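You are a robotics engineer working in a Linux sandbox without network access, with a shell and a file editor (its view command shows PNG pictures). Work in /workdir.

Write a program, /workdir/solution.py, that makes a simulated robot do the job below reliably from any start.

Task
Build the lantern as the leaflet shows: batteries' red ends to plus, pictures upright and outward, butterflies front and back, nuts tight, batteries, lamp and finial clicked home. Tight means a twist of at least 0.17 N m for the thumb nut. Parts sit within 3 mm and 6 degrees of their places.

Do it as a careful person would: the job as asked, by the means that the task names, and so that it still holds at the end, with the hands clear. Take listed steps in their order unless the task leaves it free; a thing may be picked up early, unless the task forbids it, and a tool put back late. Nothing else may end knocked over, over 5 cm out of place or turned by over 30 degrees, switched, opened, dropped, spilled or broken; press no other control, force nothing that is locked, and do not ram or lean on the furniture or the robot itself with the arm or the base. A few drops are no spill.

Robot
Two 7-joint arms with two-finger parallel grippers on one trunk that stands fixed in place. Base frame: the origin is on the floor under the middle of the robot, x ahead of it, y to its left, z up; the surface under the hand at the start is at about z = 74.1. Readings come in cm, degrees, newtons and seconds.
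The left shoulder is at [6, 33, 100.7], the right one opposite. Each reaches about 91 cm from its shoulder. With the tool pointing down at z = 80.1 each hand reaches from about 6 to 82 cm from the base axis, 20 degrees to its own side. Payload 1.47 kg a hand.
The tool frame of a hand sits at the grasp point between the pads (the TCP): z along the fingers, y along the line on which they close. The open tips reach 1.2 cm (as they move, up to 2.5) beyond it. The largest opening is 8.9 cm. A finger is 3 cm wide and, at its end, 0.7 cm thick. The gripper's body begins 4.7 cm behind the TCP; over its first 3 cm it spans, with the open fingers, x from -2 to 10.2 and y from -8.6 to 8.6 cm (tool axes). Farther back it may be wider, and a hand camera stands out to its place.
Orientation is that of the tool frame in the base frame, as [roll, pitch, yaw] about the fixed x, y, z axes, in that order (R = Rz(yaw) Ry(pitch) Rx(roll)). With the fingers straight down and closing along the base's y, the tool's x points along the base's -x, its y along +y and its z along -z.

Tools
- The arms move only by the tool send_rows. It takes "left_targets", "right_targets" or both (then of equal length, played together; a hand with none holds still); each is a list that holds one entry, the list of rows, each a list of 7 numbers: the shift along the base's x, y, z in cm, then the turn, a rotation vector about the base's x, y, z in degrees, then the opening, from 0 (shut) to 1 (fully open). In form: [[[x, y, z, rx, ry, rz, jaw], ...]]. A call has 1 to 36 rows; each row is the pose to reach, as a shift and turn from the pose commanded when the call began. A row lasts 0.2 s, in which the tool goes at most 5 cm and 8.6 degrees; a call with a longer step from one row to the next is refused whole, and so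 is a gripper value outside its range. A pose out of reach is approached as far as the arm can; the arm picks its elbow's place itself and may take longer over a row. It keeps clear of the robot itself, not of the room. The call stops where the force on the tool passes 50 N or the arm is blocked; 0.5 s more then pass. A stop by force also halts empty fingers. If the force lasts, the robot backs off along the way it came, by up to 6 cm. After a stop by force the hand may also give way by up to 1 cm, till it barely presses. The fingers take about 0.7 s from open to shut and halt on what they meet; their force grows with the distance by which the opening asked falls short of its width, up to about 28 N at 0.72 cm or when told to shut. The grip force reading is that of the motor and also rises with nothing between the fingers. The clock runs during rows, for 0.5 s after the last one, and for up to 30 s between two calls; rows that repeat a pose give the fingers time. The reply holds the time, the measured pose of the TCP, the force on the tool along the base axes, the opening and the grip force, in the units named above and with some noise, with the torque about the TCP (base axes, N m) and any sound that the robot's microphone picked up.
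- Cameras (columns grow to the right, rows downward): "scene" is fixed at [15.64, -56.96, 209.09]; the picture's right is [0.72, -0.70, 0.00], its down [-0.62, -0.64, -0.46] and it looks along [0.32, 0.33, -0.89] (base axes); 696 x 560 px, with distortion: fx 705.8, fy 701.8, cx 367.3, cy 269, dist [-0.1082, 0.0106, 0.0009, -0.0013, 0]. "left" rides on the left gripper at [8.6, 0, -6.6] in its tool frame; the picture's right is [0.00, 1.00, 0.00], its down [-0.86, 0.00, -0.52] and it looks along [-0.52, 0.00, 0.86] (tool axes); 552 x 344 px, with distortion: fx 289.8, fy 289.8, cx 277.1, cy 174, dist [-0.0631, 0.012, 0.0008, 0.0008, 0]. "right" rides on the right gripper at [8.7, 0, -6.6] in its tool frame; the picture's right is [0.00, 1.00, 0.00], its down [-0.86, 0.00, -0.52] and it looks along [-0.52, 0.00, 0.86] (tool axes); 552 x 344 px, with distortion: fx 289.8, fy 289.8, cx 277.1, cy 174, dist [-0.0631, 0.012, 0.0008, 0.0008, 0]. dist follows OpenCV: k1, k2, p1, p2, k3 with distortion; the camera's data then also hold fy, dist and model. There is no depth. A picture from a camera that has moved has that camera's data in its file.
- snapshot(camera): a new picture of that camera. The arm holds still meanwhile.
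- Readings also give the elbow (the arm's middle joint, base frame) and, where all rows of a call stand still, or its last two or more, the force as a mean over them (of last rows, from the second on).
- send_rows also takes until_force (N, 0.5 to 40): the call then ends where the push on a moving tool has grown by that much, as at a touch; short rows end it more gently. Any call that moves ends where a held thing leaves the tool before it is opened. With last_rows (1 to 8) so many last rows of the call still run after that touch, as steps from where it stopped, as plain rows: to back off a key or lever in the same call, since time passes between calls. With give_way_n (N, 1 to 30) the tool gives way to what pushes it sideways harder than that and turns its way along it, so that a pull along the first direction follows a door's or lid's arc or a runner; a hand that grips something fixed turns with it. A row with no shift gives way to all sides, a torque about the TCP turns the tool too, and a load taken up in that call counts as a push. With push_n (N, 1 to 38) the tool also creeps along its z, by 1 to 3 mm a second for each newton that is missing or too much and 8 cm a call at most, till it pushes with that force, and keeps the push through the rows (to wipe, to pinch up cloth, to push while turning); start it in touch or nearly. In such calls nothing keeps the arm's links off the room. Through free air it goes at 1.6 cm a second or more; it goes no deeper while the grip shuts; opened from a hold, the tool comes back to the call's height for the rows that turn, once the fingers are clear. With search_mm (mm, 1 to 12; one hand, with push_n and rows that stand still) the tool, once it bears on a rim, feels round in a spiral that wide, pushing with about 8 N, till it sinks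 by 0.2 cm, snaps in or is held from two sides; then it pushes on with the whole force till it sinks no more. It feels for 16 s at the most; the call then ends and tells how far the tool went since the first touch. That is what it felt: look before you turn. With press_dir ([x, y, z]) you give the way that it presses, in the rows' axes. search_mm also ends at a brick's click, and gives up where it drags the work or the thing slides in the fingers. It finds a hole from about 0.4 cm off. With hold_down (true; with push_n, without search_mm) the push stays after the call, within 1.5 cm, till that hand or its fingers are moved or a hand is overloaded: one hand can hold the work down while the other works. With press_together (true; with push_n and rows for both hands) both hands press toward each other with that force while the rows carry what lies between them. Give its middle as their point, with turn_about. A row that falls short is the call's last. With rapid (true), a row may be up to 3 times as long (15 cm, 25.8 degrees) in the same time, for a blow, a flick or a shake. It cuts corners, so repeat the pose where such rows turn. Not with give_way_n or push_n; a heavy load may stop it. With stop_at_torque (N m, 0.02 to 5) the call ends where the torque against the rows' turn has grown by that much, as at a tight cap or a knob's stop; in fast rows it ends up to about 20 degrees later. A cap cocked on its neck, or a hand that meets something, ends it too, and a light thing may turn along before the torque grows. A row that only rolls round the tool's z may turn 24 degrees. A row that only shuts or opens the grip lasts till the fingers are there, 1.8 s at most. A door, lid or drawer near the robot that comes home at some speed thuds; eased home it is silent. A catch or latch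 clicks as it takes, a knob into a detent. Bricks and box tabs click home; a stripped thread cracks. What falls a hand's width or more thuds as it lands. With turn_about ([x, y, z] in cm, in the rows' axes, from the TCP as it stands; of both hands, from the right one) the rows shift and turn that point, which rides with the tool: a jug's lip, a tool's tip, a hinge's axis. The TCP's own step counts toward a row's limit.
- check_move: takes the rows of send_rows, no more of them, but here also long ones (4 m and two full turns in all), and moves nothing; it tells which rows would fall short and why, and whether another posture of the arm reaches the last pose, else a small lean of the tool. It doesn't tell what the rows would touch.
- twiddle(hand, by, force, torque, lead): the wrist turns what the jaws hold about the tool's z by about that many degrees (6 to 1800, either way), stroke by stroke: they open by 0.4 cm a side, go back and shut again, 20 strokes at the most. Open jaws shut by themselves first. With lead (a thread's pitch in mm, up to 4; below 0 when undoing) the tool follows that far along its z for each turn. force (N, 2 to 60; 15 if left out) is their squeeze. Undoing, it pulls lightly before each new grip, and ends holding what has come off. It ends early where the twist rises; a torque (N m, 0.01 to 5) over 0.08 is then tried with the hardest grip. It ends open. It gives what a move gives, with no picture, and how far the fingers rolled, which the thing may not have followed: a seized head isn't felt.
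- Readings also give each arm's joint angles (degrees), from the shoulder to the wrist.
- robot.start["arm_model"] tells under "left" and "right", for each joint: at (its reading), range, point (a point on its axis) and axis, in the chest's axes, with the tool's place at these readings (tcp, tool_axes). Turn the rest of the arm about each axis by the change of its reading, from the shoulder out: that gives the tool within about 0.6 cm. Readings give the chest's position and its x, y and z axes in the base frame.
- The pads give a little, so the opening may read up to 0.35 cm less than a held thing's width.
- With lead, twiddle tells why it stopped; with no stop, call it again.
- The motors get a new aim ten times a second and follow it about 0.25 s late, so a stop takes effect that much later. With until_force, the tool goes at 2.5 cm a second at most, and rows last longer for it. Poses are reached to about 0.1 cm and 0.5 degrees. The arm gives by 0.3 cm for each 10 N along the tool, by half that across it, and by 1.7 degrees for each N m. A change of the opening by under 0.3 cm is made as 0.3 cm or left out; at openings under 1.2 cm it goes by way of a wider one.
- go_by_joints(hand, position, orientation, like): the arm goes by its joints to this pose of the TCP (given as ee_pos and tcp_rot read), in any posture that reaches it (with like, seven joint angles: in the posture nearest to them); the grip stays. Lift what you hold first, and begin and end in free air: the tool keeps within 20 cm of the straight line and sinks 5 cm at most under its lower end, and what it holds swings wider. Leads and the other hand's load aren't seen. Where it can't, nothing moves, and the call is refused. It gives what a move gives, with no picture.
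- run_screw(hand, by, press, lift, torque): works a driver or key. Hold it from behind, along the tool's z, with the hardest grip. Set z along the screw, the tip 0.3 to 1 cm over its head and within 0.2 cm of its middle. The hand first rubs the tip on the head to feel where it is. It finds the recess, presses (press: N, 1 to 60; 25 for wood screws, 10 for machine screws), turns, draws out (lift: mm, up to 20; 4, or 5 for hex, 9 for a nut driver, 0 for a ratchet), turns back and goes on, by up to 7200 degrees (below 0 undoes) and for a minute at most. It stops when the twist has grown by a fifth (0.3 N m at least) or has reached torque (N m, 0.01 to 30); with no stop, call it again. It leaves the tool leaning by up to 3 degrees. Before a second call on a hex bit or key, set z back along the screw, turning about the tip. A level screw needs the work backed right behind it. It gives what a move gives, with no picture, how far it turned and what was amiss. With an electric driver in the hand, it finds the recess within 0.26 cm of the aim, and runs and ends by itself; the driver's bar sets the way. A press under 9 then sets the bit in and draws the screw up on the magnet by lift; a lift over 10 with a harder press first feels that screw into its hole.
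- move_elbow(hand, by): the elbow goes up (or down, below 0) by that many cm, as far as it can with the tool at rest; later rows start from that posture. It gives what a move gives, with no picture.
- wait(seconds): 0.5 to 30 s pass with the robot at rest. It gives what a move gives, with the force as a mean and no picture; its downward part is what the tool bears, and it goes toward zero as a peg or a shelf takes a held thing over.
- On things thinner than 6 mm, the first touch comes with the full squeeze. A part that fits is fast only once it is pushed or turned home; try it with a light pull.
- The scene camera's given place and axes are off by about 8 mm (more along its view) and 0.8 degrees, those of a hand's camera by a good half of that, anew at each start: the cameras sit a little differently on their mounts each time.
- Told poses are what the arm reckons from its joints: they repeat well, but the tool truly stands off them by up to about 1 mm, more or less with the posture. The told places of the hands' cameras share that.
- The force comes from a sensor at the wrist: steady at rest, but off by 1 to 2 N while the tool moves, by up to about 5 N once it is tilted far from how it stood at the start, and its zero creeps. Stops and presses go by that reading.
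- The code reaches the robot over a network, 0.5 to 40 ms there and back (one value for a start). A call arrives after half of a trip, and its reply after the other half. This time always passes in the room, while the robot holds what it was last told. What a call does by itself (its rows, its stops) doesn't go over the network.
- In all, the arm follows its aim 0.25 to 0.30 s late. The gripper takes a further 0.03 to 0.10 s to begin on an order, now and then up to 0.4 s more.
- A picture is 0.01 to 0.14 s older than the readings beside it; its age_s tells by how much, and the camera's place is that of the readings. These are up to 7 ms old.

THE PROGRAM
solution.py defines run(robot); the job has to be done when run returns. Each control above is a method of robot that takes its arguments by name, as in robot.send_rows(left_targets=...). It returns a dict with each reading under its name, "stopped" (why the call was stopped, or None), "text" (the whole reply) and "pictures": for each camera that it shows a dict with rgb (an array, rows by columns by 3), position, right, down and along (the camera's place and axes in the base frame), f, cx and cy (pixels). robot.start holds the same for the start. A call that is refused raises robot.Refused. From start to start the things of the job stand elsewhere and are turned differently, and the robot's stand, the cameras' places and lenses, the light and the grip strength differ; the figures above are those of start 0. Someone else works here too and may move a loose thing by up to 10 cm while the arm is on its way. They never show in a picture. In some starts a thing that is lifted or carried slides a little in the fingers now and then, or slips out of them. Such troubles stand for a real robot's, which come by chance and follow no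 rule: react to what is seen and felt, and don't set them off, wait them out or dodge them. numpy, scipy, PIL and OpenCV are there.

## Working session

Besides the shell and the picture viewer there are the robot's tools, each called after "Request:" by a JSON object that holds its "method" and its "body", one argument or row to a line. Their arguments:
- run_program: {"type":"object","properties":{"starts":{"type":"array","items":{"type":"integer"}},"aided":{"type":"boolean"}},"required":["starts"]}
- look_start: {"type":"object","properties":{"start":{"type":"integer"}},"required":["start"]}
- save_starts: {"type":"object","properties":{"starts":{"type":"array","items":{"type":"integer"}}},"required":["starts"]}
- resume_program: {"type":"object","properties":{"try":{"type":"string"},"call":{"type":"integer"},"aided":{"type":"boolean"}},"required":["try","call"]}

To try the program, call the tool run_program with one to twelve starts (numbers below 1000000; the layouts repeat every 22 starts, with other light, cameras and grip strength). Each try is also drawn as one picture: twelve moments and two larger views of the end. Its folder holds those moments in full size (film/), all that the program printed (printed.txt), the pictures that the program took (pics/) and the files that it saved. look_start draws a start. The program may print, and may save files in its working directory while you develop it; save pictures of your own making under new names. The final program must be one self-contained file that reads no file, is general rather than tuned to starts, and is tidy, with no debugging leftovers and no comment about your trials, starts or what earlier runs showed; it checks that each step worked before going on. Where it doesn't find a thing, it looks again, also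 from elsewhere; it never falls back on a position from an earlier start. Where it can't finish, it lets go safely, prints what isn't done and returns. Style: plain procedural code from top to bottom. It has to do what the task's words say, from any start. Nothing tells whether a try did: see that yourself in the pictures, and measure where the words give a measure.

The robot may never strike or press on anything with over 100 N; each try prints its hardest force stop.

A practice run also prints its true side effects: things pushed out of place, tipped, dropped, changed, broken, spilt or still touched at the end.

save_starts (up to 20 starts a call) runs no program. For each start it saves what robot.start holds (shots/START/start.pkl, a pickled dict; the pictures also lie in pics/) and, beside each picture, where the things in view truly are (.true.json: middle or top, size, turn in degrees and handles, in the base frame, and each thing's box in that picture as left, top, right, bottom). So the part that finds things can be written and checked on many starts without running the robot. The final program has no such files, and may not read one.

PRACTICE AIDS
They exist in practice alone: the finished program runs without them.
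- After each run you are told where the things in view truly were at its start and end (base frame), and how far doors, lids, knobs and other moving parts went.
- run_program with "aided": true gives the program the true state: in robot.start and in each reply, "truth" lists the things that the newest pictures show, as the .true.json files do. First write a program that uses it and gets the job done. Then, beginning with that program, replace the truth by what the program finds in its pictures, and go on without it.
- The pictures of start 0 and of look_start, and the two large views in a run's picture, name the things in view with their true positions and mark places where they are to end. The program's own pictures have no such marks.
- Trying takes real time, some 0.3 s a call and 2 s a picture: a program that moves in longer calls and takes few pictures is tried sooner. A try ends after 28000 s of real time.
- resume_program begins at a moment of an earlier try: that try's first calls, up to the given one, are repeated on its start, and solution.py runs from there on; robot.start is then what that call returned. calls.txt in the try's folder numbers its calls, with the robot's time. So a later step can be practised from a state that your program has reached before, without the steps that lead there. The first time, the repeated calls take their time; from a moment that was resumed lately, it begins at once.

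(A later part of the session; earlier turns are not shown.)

Request:
{"method": "run_program", "body": {
  "starts": [11,12,13,14,15,16,17,18,19,20,21],
  "aided": true
}}

```text
start 11: the program ran to its end; ended at 67 s after 57 calls; force stops 0; side effects: none; picture: runs/010_start11/film.png
truly, at the start (base frame, cm): lantern base middle [58.6, -5.8, 80.4], turned -96.0 degrees; amber shade middle [57.0, -28.8, 76.6], turned -102.0 degrees; grooved post middle [49.4, 12.9, 78.6], turned -100.0 degrees; grooved post middle [58.2, 20.1, 78.6], turned -100.0 degrees; grooved post middle [67.6, 23.0, 78.6], turned -69.0 degrees; grooved post middle [55.8, 28.2, 78.6], turned -81.0 degrees; butterfly panel middle [70.6, 4.2, 79.0], turned -102.0 degrees; tulip panel middle [72.8, 14.6, 79.0], turned -102.0 degrees; butterfly panel middle [79.3, 13.2, 79.0], turned -102.0 degrees; tulip panel middle [77.0, 2.8, 79.0], turned -102.0 degrees; top frame middle [73.8, -15.0, 74.5], turned -83.0 degrees; lantern roof middle [67.4, -39.9, 76.6], turned -82.0 degrees; battery middle [76.8, 30.7, 74.7], turned -138.0 degrees; battery middle [62.9, 20.4, 74.7], turned -92.0 degrees; lamp unit middle [38.1, -8.7, 76.4], turned -110.0 degrees; thumb nut middle [54.8, -23.7, 74.7], turned 138.0 degrees
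truly, at the end (base frame, cm): lantern base middle [58.6, -5.8, 80.4], turned -96.0 degrees; amber shade middle [57.0, -28.8, 76.6], turned -102.0 degrees; grooved post middle [49.4, 12.9, 78.6], turned -100.0 degrees; grooved post middle [58.2, 20.1, 78.6], turned -100.0 degrees; grooved post middle [67.6, 23.0, 78.6], turned -69.0 degrees; grooved post middle [55.8, 28.2, 78.6], turned -81.0 degrees; butterfly panel middle [70.6, 4.2, 79.0], turned -102.0 degrees; tulip panel middle [72.8, 14.6, 79.0], turned -102.0 degrees; butterfly panel middle [79.3, 13.2, 79.0], turned -102.0 degrees; tulip panel middle [77.0, 2.8, 79.0], turned -102.0 degrees; top frame middle [73.8, -15.0, 74.5], turned -83.0 degrees; lantern roof middle [67.4, -39.9, 76.6], turned -82.0 degrees; battery middle [76.8, 30.7, 74.7], turned -138.0 degrees; battery middle [62.9, 20.4, 74.7], turned -92.0 degrees; lamp unit middle [38.1, -8.7, 76.4], turned -110.0 degrees; thumb nut middle [54.8, -23.7, 74.7], turned 138.0 degrees

start 12: the program ran to its end; ended at 60 s after 48 calls; force stops 0; side effects: none; picture: runs/010_start12/film.png
truly, at the start (base frame, cm): lantern base middle [48.5, -26.1, 79.8], turned 59.0 degrees; amber shade middle [61.2, -46.2, 76.0], turned -32.0 degrees; grooved post middle [68.0, 1.7, 78.0], turned -87.0 degrees; grooved post middle [57.3, 6.0, 78.0], turned -84.0 degrees; grooved post middle [62.4, 4.6, 78.0], turned -109.0 degrees; grooved post middle [69.5, 15.2, 78.0], turned -124.0 degrees; butterfly panel middle [77.7, -13.4, 78.3], turned -100.0 degrees; tulip panel middle [79.6, -2.9, 78.3], turned -100.0 degrees; butterfly panel middle [86.1, -4.1, 78.3], turned -100.0 degrees; tulip panel middle [84.2, -14.5, 78.3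], turned -100.0 degrees; top frame middle [77.5, -35.6, 73.9], turned -112.0 degrees; lantern roof middle [71.9, -48.5, 75.9], turned 86.0 degrees; battery middle [71.3, -23.4, 74.1], turned 4.0 degrees; battery middle [71.8, -16.6, 74.1], turned 120.0 degrees; lamp unit middle [60.0, -55.8, 75.8], turned -150.0 degrees; thumb nut middle [60.7, -30.7, 74.1], turned -71.0 degrees
truly, at the end (base frame, cm): lantern base middle [48.5, -26.1, 79.8], turned 59.0 degrees; amber shade middle [61.2, -46.2, 76.0], turned -32.0 degrees; grooved post middle [68.0, 1.7, 78.0], turned -87.0 degrees; grooved post middle [57.3, 6.0, 78.0], turned -84.0 degrees; grooved post middle [62.4, 4.6, 78.0], turned -109.0 degrees; grooved post middle [69.5, 15.2, 78.0], turned -124.0 degrees; butterfly panel middle [77.7, -13.4, 78.3], turned -100.0 degrees; tulip panel middle [79.6, -2.9, 78.3], turned -100.0 degrees; butterfly panel middle [86.1, -4.1, 78.3], turned -100.0 degrees; tulip panel middle [84.2, -14.5, 78.3], turned -100.0 degrees; top frame middle [77.5, -35.6, 73.9], turned -112.0 degrees; lantern roof middle [71.9, -48.5, 75.9], turned 86.0 degrees; battery middle [71.3, -23.4, 74.1], turned 4.0 degrees; battery middle [71.8, -16.6, 74.1], turned 120.0 degrees; lamp unit middle [60.0, -55.8, 75.8], turned -150.0 degrees; thumb nut middle [60.7, -30.7, 74.1], turned -71.0 degrees
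no ik
no ik
no ik

start 13: the program ran to its end; ended at 66 s after 53 calls; force stops 0; side effects: none; picture: runs/010_start13/film.png
truly, at the start (base frame, cm): lantern base middle [61.1, -5.6, 80.7], turned 1.0 degrees; amber shade middle [50.0, -8.7, 76.9], turned -44.0 degrees; grooved post middle [66.0, 14.4, 78.9], turned -82.0 degrees; grooved post middle [53.1, 13.2, 78.9], turned -123.0 degrees; grooved post middle [61.7, 15.8, 78.9], turned -57.0 degrees; grooved post middle [53.1, 22.7, 78.9], turned -54.0 degrees; butterfly panel middle [72.0, -4.6, 79.2], turned -89.0 degrees; tulip panel middle [71.8, 6.0, 79.2], turned -89.0 degrees; butterfly panel middle [78.4, 6.1, 79.2], turned -89.0 degrees; tulip panel middle [78.6, -4.5, 79.2], turned -89.0 degrees; top frame middle [76.3, -20.4, 74.8], turned -77.0 degrees; lantern roof middle [79.7, -35.2, 76.8], turned -86.0 degrees; battery middle [66.3, 21.9, 75.0], turned 21.0 degrees; battery middle [56.6, -21.7, 75.0], turned 146.0 degrees; lamp unit middle [44.2, 4.9, 76.7], turned 161.0 degrees; thumb nut middle [48.8, -22.1, 75.0], turned 144.0 degrees
truly, at the end (base frame, cm): lantern base middle [61.1, -5.6, 80.7], turned 1.0 degrees; amber shade middle [50.0, -8.7, 76.9], turned -44.0 degrees; grooved post middle [66.0, 14.4, 78.9], turned -82.0 degrees; grooved post middle [53.1, 13.2, 78.9], turned -123.0 degrees; grooved post middle [61.7, 15.8, 78.9], turned -57.0 degrees; grooved post middle [53.1, 22.7, 78.9], turned -54.0 degrees; butterfly panel middle [72.0, -4.6, 79.2], turned -89.0 degrees; tulip panel middle [71.8, 6.0, 79.2], turned -89.0 degrees; butterfly panel middle [78.4, 6.1, 79.2], turned -89.0 degrees; tulip panel middle [78.6, -4.5, 79.2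], turned -89.0 degrees; top frame middle [76.3, -20.4, 74.8], turned -77.0 degrees; lantern roof middle [79.7, -35.2, 76.8], turned -86.0 degrees; battery middle [66.3, 21.9, 75.0], turned 21.0 degrees; battery middle [56.6, -21.7, 75.0], turned 146.0 degrees; lamp unit middle [44.2, 4.9, 76.7], turned 161.0 degrees; thumb nut middle [48.8, -22.1, 75.0], turned 144.0 degrees
no ik

start 14: the program ran to its end; ended at 72 s after 59 calls; force stops 0; side effects: none; picture: runs/010_start14/film.png
truly, at the start (base frame, cm): lantern base middle [52.7, -3.2, 79.5], turned 104.0 degrees; amber shade middle [63.3, -38.6, 75.7], turned 136.0 degrees; grooved post middle [53.6, 20.6, 77.7], turned -79.0 degrees; grooved post middle [51.8, 28.4, 77.7], turned -119.0 degrees; grooved post middle [64.4, 26.2, 77.7], turned -56.0 degrees; grooved post middle [60.1, 29.6, 77.7], turned -81.0 degrees; butterfly panel middle [71.3, 5.3, 78.0], turned -76.0 degrees; tulip panel middle [68.7, 15.5, 78.0], turned -76.0 degrees; butterfly panel middle [75.1, 17.2, 78.0], turned -76.0 degrees; tulip panel middle [77.7, 6.9, 78.0], turned -76.0 degrees; top frame middle [69.6, -12.9, 73.6], turned -100.0 degrees; lantern roof middle [76.1, -41.3, 75.6], turned 108.0 degrees; battery middle [49.8, -17.5, 73.8], turned 35.0 degrees; battery middle [62.7, 35.6, 73.8], turned -116.0 degrees; lamp unit middle [36.1, -21.7, 75.5], turned -135.0 degrees; thumb nut middle [66.6, -24.8, 73.8], turned -88.0 degrees
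truly, at the end (base frame, cm): lantern base middle [52.7, -3.2, 79.5], turned 104.0 degrees; amber shade middle [63.3, -38.6, 75.7], turned 136.0 degrees; grooved post middle [53.6, 20.6, 77.7], turned -79.0 degrees; grooved post middle [51.8, 28.4, 77.7], turned -119.0 degrees; grooved post middle [64.4, 26.2, 77.7], turned -56.0 degrees; grooved post middle [60.1, 29.6, 77.7], turned -81.0 degrees; butterfly panel middle [71.3, 5.3, 78.0], turned -76.0 degrees; tulip panel middle [68.7, 15.5, 78.0], turned -76.0 degrees; butterfly panel middle [75.1, 17.2, 78.0], turned -76.0 degrees; tulip panel middle [77.7, 6.9, 78.0], turned -76.0 degrees; top frame middle [69.6, -12.9, 73.6], turned -100.0 degrees; lantern roof middle [76.1, -41.3, 75.6], turned 108.0 degrees; battery middle [49.8, -17.5, 73.8], turned 35.0 degrees; battery middle [62.7, 35.6, 73.8], turned -116.0 degrees; lamp unit middle [36.1, -21.7, 75.5], turned -135.0 degrees; thumb nut middle [66.6, -24.8, 73.8], turned -88.0 degrees

start 15: the program ran to its end; ended at 69 s after 53 calls; force stops 0; side effects: none; picture: runs/010_start15/film.png
truly, at the start (base frame, cm): lantern base middle [59.2, 1.1, 81.3], turned -97.0 degrees; amber shade middle [47.0, 3.0, 77.5], turned 99.0 degrees; grooved post middle [43.9, 21.5, 79.5], turned -106.0 degrees; grooved post middle [49.2, 30.3, 79.5], turned -64.0 degrees; grooved post middle [56.5, 31.8, 79.5], turned -127.0 degrees; grooved post middle [57.6, 23.3, 79.5], turned -96.0 degrees; butterfly panel middle [70.9, 6.1, 79.8], turned -93.0 degrees; tulip panel middle [71.5, 16.7, 79.8], turned -93.0 degrees; butterfly panel middle [78.1, 16.3, 79.8], turned -93.0 degrees; tulip panel middle [77.5, 5.7, 79.8], turned -93.0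 degrees; top frame middle [71.4, -17.7, 75.4], turned -2.0 degrees; lantern roof middle [70.2, -30.5, 77.4], turned -68.0 degrees; battery middle [76.3, 29.9, 75.6], turned 154.0 degrees; battery middle [65.5, 17.2, 75.6], turned 150.0 degrees; lamp unit middle [41.4, -12.6, 77.3], turned 127.0 degrees; thumb nut middle [57.4, -11.5, 75.6], turned -82.0 degrees
truly, at the end (base frame, cm): lantern base middle [59.2, 1.1, 81.3], turned -97.0 degrees; amber shade middle [47.0, 3.0, 77.5], turned 99.0 degrees; grooved post middle [43.9, 21.5, 79.5], turned -106.0 degrees; grooved post middle [49.2, 30.3, 79.5], turned -64.0 degrees; grooved post middle [56.5, 31.8, 79.5], turned -127.0 degrees; grooved post middle [57.6, 23.3, 79.5], turned -96.0 degrees; butterfly panel middle [70.9, 6.1, 79.8], turned -93.0 degrees; tulip panel middle [71.5, 16.7, 79.8], turned -93.0 degrees; butterfly panel middle [78.1, 16.3, 79.8], turned -93.0 degrees; tulip panel middle [77.5, 5.7, 79.8], turned -93.0 degrees; top frame middle [71.4, -17.7, 75.4], turned -2.0 degrees; lantern roof middle [70.2, -30.5, 77.4], turned -68.0 degrees; battery middle [76.3, 29.9, 75.6], turned 154.0 degrees; battery middle [65.5, 17.2, 75.6], turned 150.0 degrees; lamp unit middle [41.4, -12.6, 77.3], turned 127.0 degrees; thumb nut middle [57.4, -11.5, 75.6], turned -82.0 degrees

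start 16: the program ran to its end; ended at 65 s after 55 calls; force stops 0; side effects: none; picture: runs/010_start16/film.png
truly, at the start (base frame, cm): lantern base middle [59.0, -13.6, 79.4], turned -90.0 degrees; amber shade middle [38.4, -36.5, 75.6], turned 103.0 degrees; grooved post middle [58.0, 12.1, 77.6], turned -122.0 degrees; grooved post middle [50.3, 10.4, 77.6], turned -110.0 degrees; grooved post middle [52.6, 18.4, 77.6], turned -79.0 degrees; grooved post middle [73.0, 23.7, 77.6], turned -56.0 degrees; butterfly panel middle [69.1, -4.3, 78.0], turned -89.0 degrees; tulip panel middle [68.9, 6.3, 78.0], turned -89.0 degrees; butterfly panel middle [75.5, 6.4, 78.0], turned -89.0 degrees; tulip panel middle [75.7, -4.2, 78.0], turned -89.0 degrees; top frame middle [70.6, -27.8, 73.5], turned -87.0 degrees; lantern roof middle [70.1, -52.2, 75.6], turned -17.0 degrees; battery middle [73.1, 15.7, 73.7], turned -34.0 degrees; battery middle [81.8, 14.1, 73.7], turned 22.0 degrees; lamp unit middle [41.2, -5.8, 75.4], turned -4.0 degrees; thumb nut middle [53.4, -29.5, 73.7], turned -62.0 degrees
truly, at the end (base frame, cm): lantern base middle [59.0, -13.6, 79.4], turned -90.0 degrees; amber shade middle [38.4, -36.5, 75.6], turned 103.0 degrees; grooved post middle [58.0, 12.1, 77.6], turned -122.0 degrees; grooved post middle [50.3, 10.4, 77.6], turned -110.0 degrees; grooved post middle [52.6, 18.4, 77.6], turned -79.0 degrees; grooved post middle [73.0, 23.7, 77.6], turned -56.0 degrees; butterfly panel middle [69.1, -4.3, 78.0], turned -89.0 degrees; tulip panel middle [68.9, 6.3, 78.0], turned -89.0 degrees; butterfly panel middle [75.5, 6.4, 78.0], turned -89.0 degrees; tulip panel middle [75.7, -4.2, 78.0], turned -89.0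 degrees; top frame middle [70.6, -27.8, 73.5], turned -87.0 degrees; lantern roof middle [70.1, -52.2, 75.6], turned -17.0 degrees; battery middle [73.1, 15.7, 73.7], turned -34.0 degrees; battery middle [81.8, 14.1, 73.7], turned 22.0 degrees; lamp unit middle [41.2, -5.8, 75.4], turned -4.0 degrees; thumb nut middle [53.4, -29.5, 73.7], turned -62.0 degrees
no ik

start 17: the program ran to its end; ended at 62 s after 54 calls; force stops 0; side effects: none; picture: runs/010_start17/film.png
truly, at the start (base frame, cm): lantern base middle [59.2, -0.8, 80.8], turned -111.0 degrees; amber shade middle [53.7, -46.9, 77.0], turned 55.0 degrees; grooved post middle [62.9, 18.3, 79.0], turned -82.0 degrees; grooved post middle [54.2, 24.6, 79.0], turned -65.0 degrees; grooved post middle [57.5, 19.5, 79.0], turned -69.0 degrees; grooved post middle [66.4, 30.2, 79.0], turned -61.0 degrees; butterfly panel middle [72.2, 2.3, 79.3], turned -101.0 degrees; tulip panel middle [74.2, 12.7, 79.3], turned -101.0 degrees; butterfly panel middle [80.7, 11.5, 79.3], turned -101.0 degrees; tulip panel middle [78.7, 1.1, 79.3], turned -101.0 degrees; top frame middle [73.0, -19.5, 74.9], turned -97.0 degrees; lantern roof middle [68.7, -35.4, 76.9], turned -58.0 degrees; battery middle [40.3, -3.9, 75.1], turned 101.0 degrees; battery middle [71.4, -8.9, 75.1], turned -14.0 degrees; lamp unit middle [44.8, -30.7, 76.8], turned 98.0 degrees; thumb nut middle [54.5, -18.2, 75.1], turned 64.0 degrees
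truly, at the end (base frame, cm): lantern base middle [59.2, -0.8, 80.8], turned -111.0 degrees; amber shade middle [53.7, -46.9, 77.0], turned 55.0 degrees; grooved post middle [62.9, 18.3, 79.0], turned -82.0 degrees; grooved post middle [54.2, 24.6, 79.0], turned -65.0 degrees; grooved post middle [57.5, 19.5, 79.0], turned -69.0 degrees; grooved post middle [66.4, 30.2, 79.0], turned -61.0 degrees; butterfly panel middle [72.2, 2.3, 79.3], turned -101.0 degrees; tulip panel middle [74.2, 12.7, 79.3], turned -101.0 degrees; butterfly panel middle [80.7, 11.5, 79.3], turned -101.0 degrees; tulip panel middle [78.7, 1.1, 79.3], turned -101.0 degrees; top frame middle [73.0, -19.5, 74.9], turned -97.0 degrees; lantern roof middle [68.7, -35.4, 76.9], turned -58.0 degrees; battery middle [40.3, -3.9, 75.1], turned 101.0 degrees; battery middle [71.4, -8.9, 75.1], turned -14.0 degrees; lamp unit middle [44.8, -30.7, 76.8], turned 98.0 degrees; thumb nut middle [54.5, -18.2, 75.1], turned 64.0 degrees

start 18: the program ran to its end; ended at 63 s after 57 calls; force stops 0; side effects: none; picture: runs/010_start18/film.png
truly, at the start (base frame, cm): lantern base middle [49.7, 1.3, 80.5], turned 84.0 degrees; amber shade middle [47.7, -18.3, 76.7], turned 0.0 degrees; grooved post middle [59.6, 22.2, 78.7], turned -134.0 degrees; grooved post middle [44.6, 16.3, 78.7], turned -61.0 degrees; grooved post middle [65.9, 24.6, 78.7], turned -98.0 degrees; grooved post middle [70.3, 32.0, 78.7], turned -116.0 degrees; butterfly panel middle [67.0, 4.3, 79.0], turned -82.0 degrees; tulip panel middle [65.5, 14.8, 79.0], turned -82.0 degrees; butterfly panel middle [72.1, 15.7, 79.0], turned -82.0 degrees; tulip panel middle [73.5, 5.2, 79.0], turned -82.0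 degrees; top frame middle [64.9, -15.7, 74.6], turned 173.0 degrees; lantern roof middle [67.8, -43.0, 76.6], turned -51.0 degrees; battery middle [65.0, -4.8, 74.8], turned 17.0 degrees; battery middle [59.9, 15.5, 74.8], turned -61.0 degrees; lamp unit middle [40.0, -19.5, 76.5], turned -12.0 degrees; thumb nut middle [48.0, -9.1, 74.8], turned -80.0 degrees
truly, at the end (base frame, cm): lantern base middle [49.7, 1.3, 80.5], turned 84.0 degrees; amber shade middle [47.7, -18.3, 76.7], turned 0.0 degrees; grooved post middle [59.6, 22.2, 78.7], turned -134.0 degrees; grooved post middle [44.6, 16.3, 78.7], turned -61.0 degrees; grooved post middle [65.9, 24.6, 78.7], turned -98.0 degrees; grooved post middle [70.3, 32.0, 78.7], turned -116.0 degrees; butterfly panel middle [67.0, 4.3, 79.0], turned -82.0 degrees; tulip panel middle [65.5, 14.8, 79.0], turned -82.0 degrees; butterfly panel middle [72.1, 15.7, 79.0], turned -82.0 degrees; tulip panel middle [73.5, 5.2, 79.0], turned -82.0 degrees; top frame middle [64.9, -15.7, 74.6], turned 173.0 degrees; lantern roof middle [67.8, -43.0, 76.6], turned -51.0 degrees; battery middle [65.0, -4.8, 74.8], turned 17.0 degrees; battery middle [59.9, 15.5, 74.8], turned -61.0 degrees; lamp unit middle [40.0, -19.5, 76.5], turned -12.0 degrees; thumb nut middle [48.0, -9.1, 74.8], turned -80.0 degrees

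start 19: the program ran to its end; ended at 64 s after 57 calls; force stops 0; side effects: none; picture: runs/010_start19/film.png
truly, at the start (base frame, cm): lantern base middle [52.7, -3.9, 80.7], turned 92.0 degrees; amber shade middle [47.8, -17.9, 76.9], turned -50.0 degrees; grooved post middle [66.1, 11.1, 78.9], turned -85.0 degrees; grooved post middle [51.1, 21.3, 78.9], turned -104.0 degrees; grooved post middle [59.9, 27.0, 78.9], turned -94.0 degrees; grooved post middle [67.3, 35.9, 78.9], turned -54.0 degrees; butterfly panel middle [71.7, 5.5, 79.2], turned -96.0 degrees; tulip panel middle [72.7, 16.1, 79.2], turned -96.0 degrees; butterfly panel middle [79.3, 15.4, 79.2], turned -96.0 degrees; tulip panel middle [78.3, 4.9, 79.2], turned -96.0 degrees; top frame middle [69.6, -18.1, 74.8], turned -93.0 degrees; lantern roof middle [57.5, -42.6, 76.8], turned 62.0 degrees; battery middle [71.0, -7.2, 75.0], turned 3.0 degrees; battery middle [66.1, 22.9, 75.0], turned -6.0 degrees; lamp unit middle [37.6, 6.3, 76.7], turned 88.0 degrees; thumb nut middle [54.6, -18.4, 75.0], turned -96.0 degrees
truly, at the end (base frame, cm): lantern base middle [52.7, -3.9, 80.7], turned 92.0 degrees; amber shade middle [47.8, -17.9, 76.9], turned -50.0 degrees; grooved post middle [66.1, 11.1, 78.9], turned -85.0 degrees; grooved post middle [51.1, 21.3, 78.9], turned -104.0 degrees; grooved post middle [59.9, 27.0, 78.9], turned -94.0 degrees; grooved post middle [67.3, 35.9, 78.9], turned -54.0 degrees; butterfly panel middle [71.7, 5.5, 79.2], turned -96.0 degrees; tulip panel middle [72.7, 16.1, 79.2], turned -96.0 degrees; butterfly panel middle [79.3, 15.4, 79.2], turned -96.0 degrees; tulip panel middle [78.3, 4.9, 79.2], turned -96.0 degrees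; top frame middle [69.6, -18.1, 74.8], turned -93.0 degrees; lantern roof middle [57.5, -42.6, 76.8], turned 62.0 degrees; battery middle [71.0, -7.2, 75.0], turned 3.0 degrees; battery middle [66.1, 22.9, 75.0], turned -6.0 degrees; lamp unit middle [37.6, 6.3, 76.7], turned 88.0 degrees; thumb nut middle [54.6, -18.4, 75.0], turned -96.0 degrees

start 20: the program ran to its end; ended at 63 s after 57 calls; force stops 0; side effects: none; picture: runs/010_start20/film.png
truly, at the start (base frame, cm): lantern base middle [55.2, -8.8, 80.3], turned 9.0 degrees; amber shade middle [63.0, -34.0, 76.5], turned -90.0 degrees; grooved post middle [61.8, 18.5, 78.5], turned -104.0 degrees; grooved post middle [55.5, 16.9, 78.5], turned -110.0 degrees; grooved post middle [58.4, 23.8, 78.5], turned -122.0 degrees; grooved post middle [70.3, 16.0, 78.5], turned -115.0 degrees; butterfly panel middle [70.3, -3.6, 78.8], turned -87.0 degrees; tulip panel middle [69.7, 7.0, 78.8], turned -87.0 degrees; butterfly panel middle [76.3, 7.4, 78.8], turned -87.0 degrees; tulip panel middle [76.9, -3.2, 78.8], turned -87.0 degrees; top frame middle [73.4, -21.8, 74.4], turned -97.0 degrees; lantern roof middle [62.1, -44.5, 76.4], turned -120.0 degrees; battery middle [75.0, 30.7, 74.6], turned -120.0 degrees; battery middle [48.6, 11.3, 74.6], turned -154.0 degrees; lamp unit middle [54.3, -31.7, 76.3], turned 159.0 degrees; thumb nut middle [51.5, -23.3, 74.6], turned -84.0 degrees
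truly, at the end (base frame, cm): lantern base middle [55.2, -8.8, 80.3], turned 9.0 degrees; amber shade middle [63.0, -34.0, 76.5], turned -90.0 degrees; grooved post middle [61.8, 18.5, 78.5], turned -104.0 degrees; grooved post middle [55.5, 16.9, 78.5], turned -110.0 degrees; grooved post middle [58.4, 23.8, 78.5], turned -122.0 degrees; grooved post middle [70.3, 16.0, 78.5], turned -115.0 degrees; butterfly panel middle [70.3, -3.6, 78.8], turned -87.0 degrees; tulip panel middle [69.7, 7.0, 78.8], turned -87.0 degrees; butterfly panel middle [76.3, 7.4, 78.8], turned -87.0 degrees; tulip panel middle [76.9, -3.2, 78.8], turned -87.0 degrees; top frame middle [73.4, -21.8, 74.4], turned -97.0 degrees; lantern roof middle [62.1, -44.5, 76.4], turned -120.0 degrees; battery middle [75.0, 30.7, 74.6], turned -120.0 degrees; battery middle [48.6, 11.3, 74.6], turned -154.0 degrees; lamp unit middle [54.3, -31.7, 76.3], turned 159.0 degrees; thumb nut middle [51.5, -23.3, 74.6], turned -84.0 degrees

start 21: the program ran to its end; ended at 65 s after 57 calls; force stops 0; side effects: none; picture: runs/010_start21/film.png
truly, at the start (base frame, cm): lantern base middle [60.0, -3.3, 80.3], turned 92.0 degrees; amber shade middle [38.3, -26.3, 76.5], turned 39.0 degrees; grooved post middle [60.5, 20.3, 78.5], turned -89.0 degrees; grooved post middle [49.9, 25.7, 78.5], turned -60.0 degrees; grooved post middle [60.8, 28.0, 78.5], turned -74.0 degrees; grooved post middle [63.2, 33.5, 78.5], turned -91.0 degrees; butterfly panel middle [70.6, 14.8, 78.9], turned -119.0 degrees; tulip panel middle [75.7, 24.1, 78.9], turned -119.0 degrees; butterfly panel middle [81.5, 21.0, 78.9], turned -119.0 degrees; tulip panel middle [76.4, 11.7, 78.9], turned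 -119.0 degrees; top frame middle [74.6, -16.1, 74.4], turned -92.0 degrees; lantern roof middle [72.4, -35.6, 76.5], turned -129.0 degrees; battery middle [43.6, -11.7, 74.6], turned -171.0 degrees; battery middle [76.6, 35.6, 74.6], turned 148.0 degrees; lamp unit middle [43.7, 0.6, 76.3], turned -156.0 degrees; thumb nut middle [55.3, -22.6, 74.6], turned -146.0 degrees
truly, at the end (base frame, cm): lantern base middle [60.0, -3.3, 80.3], turned 92.0 degrees; amber shade middle [38.3, -26.3, 76.5], turned 39.0 degrees; grooved post middle [60.5, 20.3, 78.5], turned -89.0 degrees; grooved post middle [49.9, 25.7, 78.5], turned -60.0 degrees; grooved post middle [60.8, 28.0, 78.5], turned -74.0 degrees; grooved post middle [63.2, 33.5, 78.5], turned -91.0 degrees; butterfly panel middle [70.6, 14.8, 78.9], turned -119.0 degrees; tulip panel middle [75.7, 24.1, 78.9], turned -119.0 degrees; butterfly panel middle [81.5, 21.0, 78.9], turned -119.0 degrees; tulip panel middle [76.4, 11.7, 78.9], turned -119.0 degrees; top frame middle [74.6, -16.1, 74.4], turned -92.0 degrees; lantern roof middle [72.4, -35.6, 76.5], turned -129.0 degrees; battery middle [43.6, -11.7, 74.6], turned -171.0 degrees; battery middle [76.6, 35.6, 74.6], turned 148.0 degrees; lamp unit middle [43.7, 0.6, 76.3], turned -156.0 degrees; thumb nut middle [55.3, -22.6, 74.6], turned -146.0 degrees
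```

```bash
cd /workdir && ls && ls src dev runs && cat src/10_basics.py src/20_shapes.py
```

```text
dev
pics
runs
shots
solution.py
src
start0
view
dev:
cal0.pkl
g_base.py
g_parts.py
lay.py
mont.py
sheet.py
t_ik.py
vis0.py
xlib.py

runs:
002_start1
004_start0
005_start0
006_start0
007_start0
008_start0
009_start0
009_start1
009_start10
009_start2
009_start3
009_start4
009_start5
009_start6
009_start7
009_start8
009_start9
010_start11
010_start12
010_start13
010_start14
010_start15
010_start16
010_start17
010_start18
010_start19
010_start20
010_start21

src:
10_basics.py
20_shapes.py
"""Builds the lantern kit. Lengths are in cm, angles in degrees, poses are 4 x 4 matrices in the robot's base frame."""
import itertools

import cv2
import numpy as np
from scipy.spatial.transform import Rotation

HANDS = ("left", "right")
X, Y, Z = np.eye(3)


# ---------------------------------------------------------------- poses

def shift(x=0.0, y=0.0, z=0.0):
    pose = np.eye(4)
    pose[:3, 3] = x, y, z
    return pose


def spins(axis, angles):
    """Rotation matrices about one axis, one for each angle."""
    angles = np.radians(angles)[..., None, None]
    cross = np.array([[0, -axis[2], axis[1]], [axis[2], 0, -axis[0]], [-axis[1], axis[0], 0]])
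    return np.eye(3) + np.sin(angles) * cross + (1 - np.cos(angles)) * (cross @ cross)


def turn(axis, angle):
    pose = np.eye(4)
    pose[:3, :3] = spins(axis, np.float64(angle))
    return pose


def from_step(step):
    """The pose for a shift and a rotation vector."""
    pose = shift(*step[:3])
    pose[:3, :3] = Rotation.from_rotvec(step[3:], degrees=True).as_matrix()
    return pose


def step_between(start, end):
    """The shift and the rotation vector, in base axes, that lead from one pose to another."""
    rotation = Rotation.from_matrix(end[:3, :3] @ start[:3, :3].T)
    return np.r_[end[:3, 3] - start[:3, 3], rotation.as_rotvec(degrees=True)]


def stepped(pose, step):
    moved = from_step(step) @ pose
    moved[:3, 3] = pose[:3, 3] + step[:3]
    return moved


def inverse(pose):
    return np.linalg.inv(pose)


def apply(pose, points):
    return np.asarray(points) @ pose[:3, :3].T + pose[:3, 3]


def length(vectors):
    return np.linalg.norm(vectors, axis=-1)


def unit(vectors):
    return vectors / np.maximum(length(vectors), 1e-9)[..., None]


def heading(vector):
    return np.degrees(np.arctan2(vector[1], vector[0]))


def wrapped(angle, period=360):
    return (angle + period / 2) % period - period / 2


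def lean(pose):
    """The angle between a pose's z and straight up."""
    return np.degrees(np.arccos(np.clip(pose[2, 2], -1, 1)))


# ---------------------------------------------------------------- arm kinematics

def read_arm(start, hand):
    model = start["arm_model"][hand]
    chest = np.array(start["chest position"], float)
    tool = shift(*(chest + model["tcp"]))
    tool[:3, :3] = Rotation.from_euler("xyz", start[hand + "_tcp_rot"], degrees=True).as_matrix()
    return {"at": np.array(model["at"]), "range": np.array(model["range"]), "points": chest + model["point"],
            "axes": unit(np.array(model["axis"])), "tool": tool}


def arm_shape(arm, joints):
    """The places of the seven joints and the tool's pose in a posture."""
    link = np.eye(4)
    places = []
    for point, axis, angle in zip(arm["points"], arm["axes"], joints - arm["at"]):
        places.append(apply(link, point))
        link = link @ shift(*point) @ turn(axis, angle) @ shift(*-point)
    return np.array(places), link @ arm["tool"]


def angles_for_dot(fixed, axis, turned, value):
    """Both turns about axis after which turned has the given dot product with fixed (nan where there is none)."""
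    along = (fixed @ axis) * (turned @ axis)
    cosine, sine = turned @ fixed - along, turned @ np.cross(fixed, axis)
    with np.errstate(invalid="ignore"):
        spread = np.arccos((value - along) / np.hypot(cosine, sine))
    return np.degrees([np.arctan2(sine, cosine) + spread, np.arctan2(sine, cosine) - spread])


def angle_about(axis, start, end):
    cosine = np.sum(start * end, -1) - (start @ axis) * (end @ axis)
    return np.degrees(np.arctan2(np.cross(start, end) @ axis, cosine))


def postures(arm, pose):
    """The postures that reach a pose well inside the joints' ranges, the most relaxed first."""
    axes, at = arm["axes"], arm["at"]
    shoulder, elbow, wrist, flange = arm["points"][[0, 3, 4, 6]]
    last = pose @ inverse(arm["tool"])
    q7 = np.arange(-168.0, 169.0, 3.0) - at[6]
    link6 = last[:3, :3] @ spins(axes[6], -q7)
    back = shoulder - apply(last, flange) - link6 @ (wrist - flange)
    upper, fore = shoulder - elbow, wrist - elbow
    bends = angles_for_dot(upper, axes[3], fore, (upper @ upper + fore @ fore - length(back) ** 2) / 2)
    q4 = np.max(wrapped(bends + at[3] - 20) + 20, axis=0) - at[3]
    if not np.any(q4 + at[3] > 40):
        return np.zeros((0, 7))
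    back6 = np.einsum("nij,ni->nj", link6, back)
    back4 = spins(axes[3], -q4) @ upper - fore
    found = []
    for q6 in angles_for_dot(axes[4], axes[5], back6, back4 @ axes[4]):
        q5 = angle_about(axes[4], np.einsum("nij,nj->ni", spins(axes[5], q6), back6), back4)
        link3 = link6 @ spins(axes[5], -q6) @ spins(axes[4], -q5) @ spins(axes[3], -q4)
        for q2 in angles_for_dot(axes[0], axes[1], axes[2], link3 @ axes[2] @ axes[0]):
            q1 = angle_about(axes[0], spins(axes[1], q2) @ axes[2], link3 @ axes[2])
            q3 = angle_about(axes[2], axes[0] @ link3, axes[0] @ spins(axes[1], q2))
            found.append(wrapped(np.stack([q1, q2, q3, q4, q5, q6, q7], 1) + at))
    found = np.concatenate(found)
    inside = np.all((found > arm["range"][:, 0] + 6) & (found < arm["range"][:, 1] - 6), axis=1)
    found = found[inside & (found[:, 3] > 40) & (found[:, 3] < 160) & (np.abs(found[:, 2]) < 100)]
    return found[np.argsort(strain(found))]


def strain(joints):
    """How awkward a posture is: twisted links, a nearly straight elbow or a last joint near its end."""
    return ((joints[..., 2] / 45) ** 2 + (joints[..., 4] / 70) ** 2 + (np.maximum(60 - joints[..., 3], 0) / 20) ** 2
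            + (np.maximum(np.abs(joints[..., 6]) - 150, 0) / 18) ** 2)


# ---------------------------------------------------------------- shapes
# A shape is a dict of lists: convex "solids" (rows of plane normal and offset) that hide what lies behind them,
# "edges" (rows of point and tangent) and "cones" (whose outline depends on the view) that are matched to pictures,
# and a "cloud" of surface points that the hands keep clear of.

def join(*shapes):
    return {key: [item for shape in shapes for item in shape.get(key, [])] for key in ("solids", "edges", "cones", "cloud")}


def line(start, end):
    start, end = np.array(start, float), np.array(end, float)
    count = int(np.clip(length(end - start) / 0.22, 1, 28))
    points = start + np.outer((np.arange(count) + 0.5) / count, end - start)
    return {"edges": [np.c_[points, np.tile(unit(end - start), (count, 1))]]}


def outline(corners, z):
    return join(*[line([*a, z], [*b, z]) for a, b in zip(corners, np.roll(corners, -1, axis=0))])


def rectangle(x0, x1, y0, y1):
    return np.array([[x0, y0], [x1, y0], [x1, y1], [x0, y1]], float)


def circle(count):
    angles = np.arange(count) * 2 * np.pi / count
    return np.c_[np.cos(angles), np.sin(angles), np.zeros(count)]


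def ring(radius, z, x=0.0, y=0.0):
    out = circle(int(np.clip(radius * 36, 16, 72)))
    return {"edges": [np.c_[out * radius + [x, y, z], np.cross(Z, out)]]}


def block(x0, x1, y0, y1, z0, z1, corners=None):
    """A box; with corners, its edges follow that cross-section."""
    corners = rectangle(x0, x1, y0, y1) if corners is None else corners
    ticks = [np.linspace(a, b, min(int((b - a) / 0.6) + 2, 24)) for a, b in ((x0, x1), (y0, y1), (z0, z1))]
    body = {"solids": [np.c_[np.r_[np.eye(3), -np.eye(3)], [x1, y1, z1, -x0, -y0, -z0]]],
            "cloud": [np.stack(np.meshgrid(*ticks), -1).reshape(-1, 3)]}
    return join(body, outline(corners, z0), outline(corners, z1), *[line([*c, z0], [*c, z1]) for c in corners])


def lathe(profile, x=0.0, y=0.0, rings=None):
    """A round body from (radius, z) pairs; rings lists the pairs that show as an edge."""
    out = circle(16)
    pieces = [ring(*profile[i], x, y) for i in (range(len(profile)) if rings is None else rings)]
    for (r0, z0), (r1, z1) in zip(profile, profile[1:]):
        if z1 > z0:
            slope = (r1 - r0) / (z1 - z0)
            sides = np.c_[out - slope * Z, out @ [x, y, 0] + 0.98 * r0 - slope * z0] / np.hypot(1, slope)
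            levels = np.linspace(z0, z1, int(np.hypot(z1 - z0, r1 - r0) / 0.6) + 2)
            pieces.append({"solids": [np.r_[sides, [[0, 0, 1, z1], [0, 0, -1, -z0]]]],
                           "cones": [(x, y, z0, z1, r0, slope)],
                           "cloud": [out[::1 if r0 > 1 else 2] * (r0 + slope * (z - z0)) + [x, y, z] for z in levels]})
    return join(*pieces)


def edges_seen_from(shape, eye):
    """The edges of a shape, with the outlines that its round parts show to an eye."""
    edges = list(shape["edges"])
    for x, y, z0, z1, r0, slope in shape["cones"]:
        away = eye[:2] - [x, y]
        cosine = (r0 + slope * (eye[2] - z0)) / max(length(away), 1e-6)
        if abs(cosine) < 0.97:
            for angle in np.arctan2(away[1], away[0]) + np.array([1, -1]) * np.arccos(cosine):
                out = np.array([np.cos(angle), np.sin(angle), 0])
                edges += line(out * r0 + [x, y, z0], out * (r0 + slope * (z1 - z0)) + [x, y, z1])["edges"]
    return np.concatenate(edges)


def hidden_by(shape, points, eye, margin):
    """Which points the shape's solids, grown by margin, hide from an eye."""
    hidden = np.zeros(len(points), bool)
    for planes in shape["solids"]:
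        room = planes[:, 3] + margin - points @ planes[:, :3].T
        rate = (eye - points) @ planes[:, :3].T
        crossing = room / np.where(np.abs(rate) < 1e-9, 1e-9, rate)
        enters = np.where(rate <= -1e-9, crossing, 0).max(axis=1)
        leaves = np.where(rate > -1e-9, crossing, 1).min(axis=1)
        hidden |= enters < leaves
    return hidden
```

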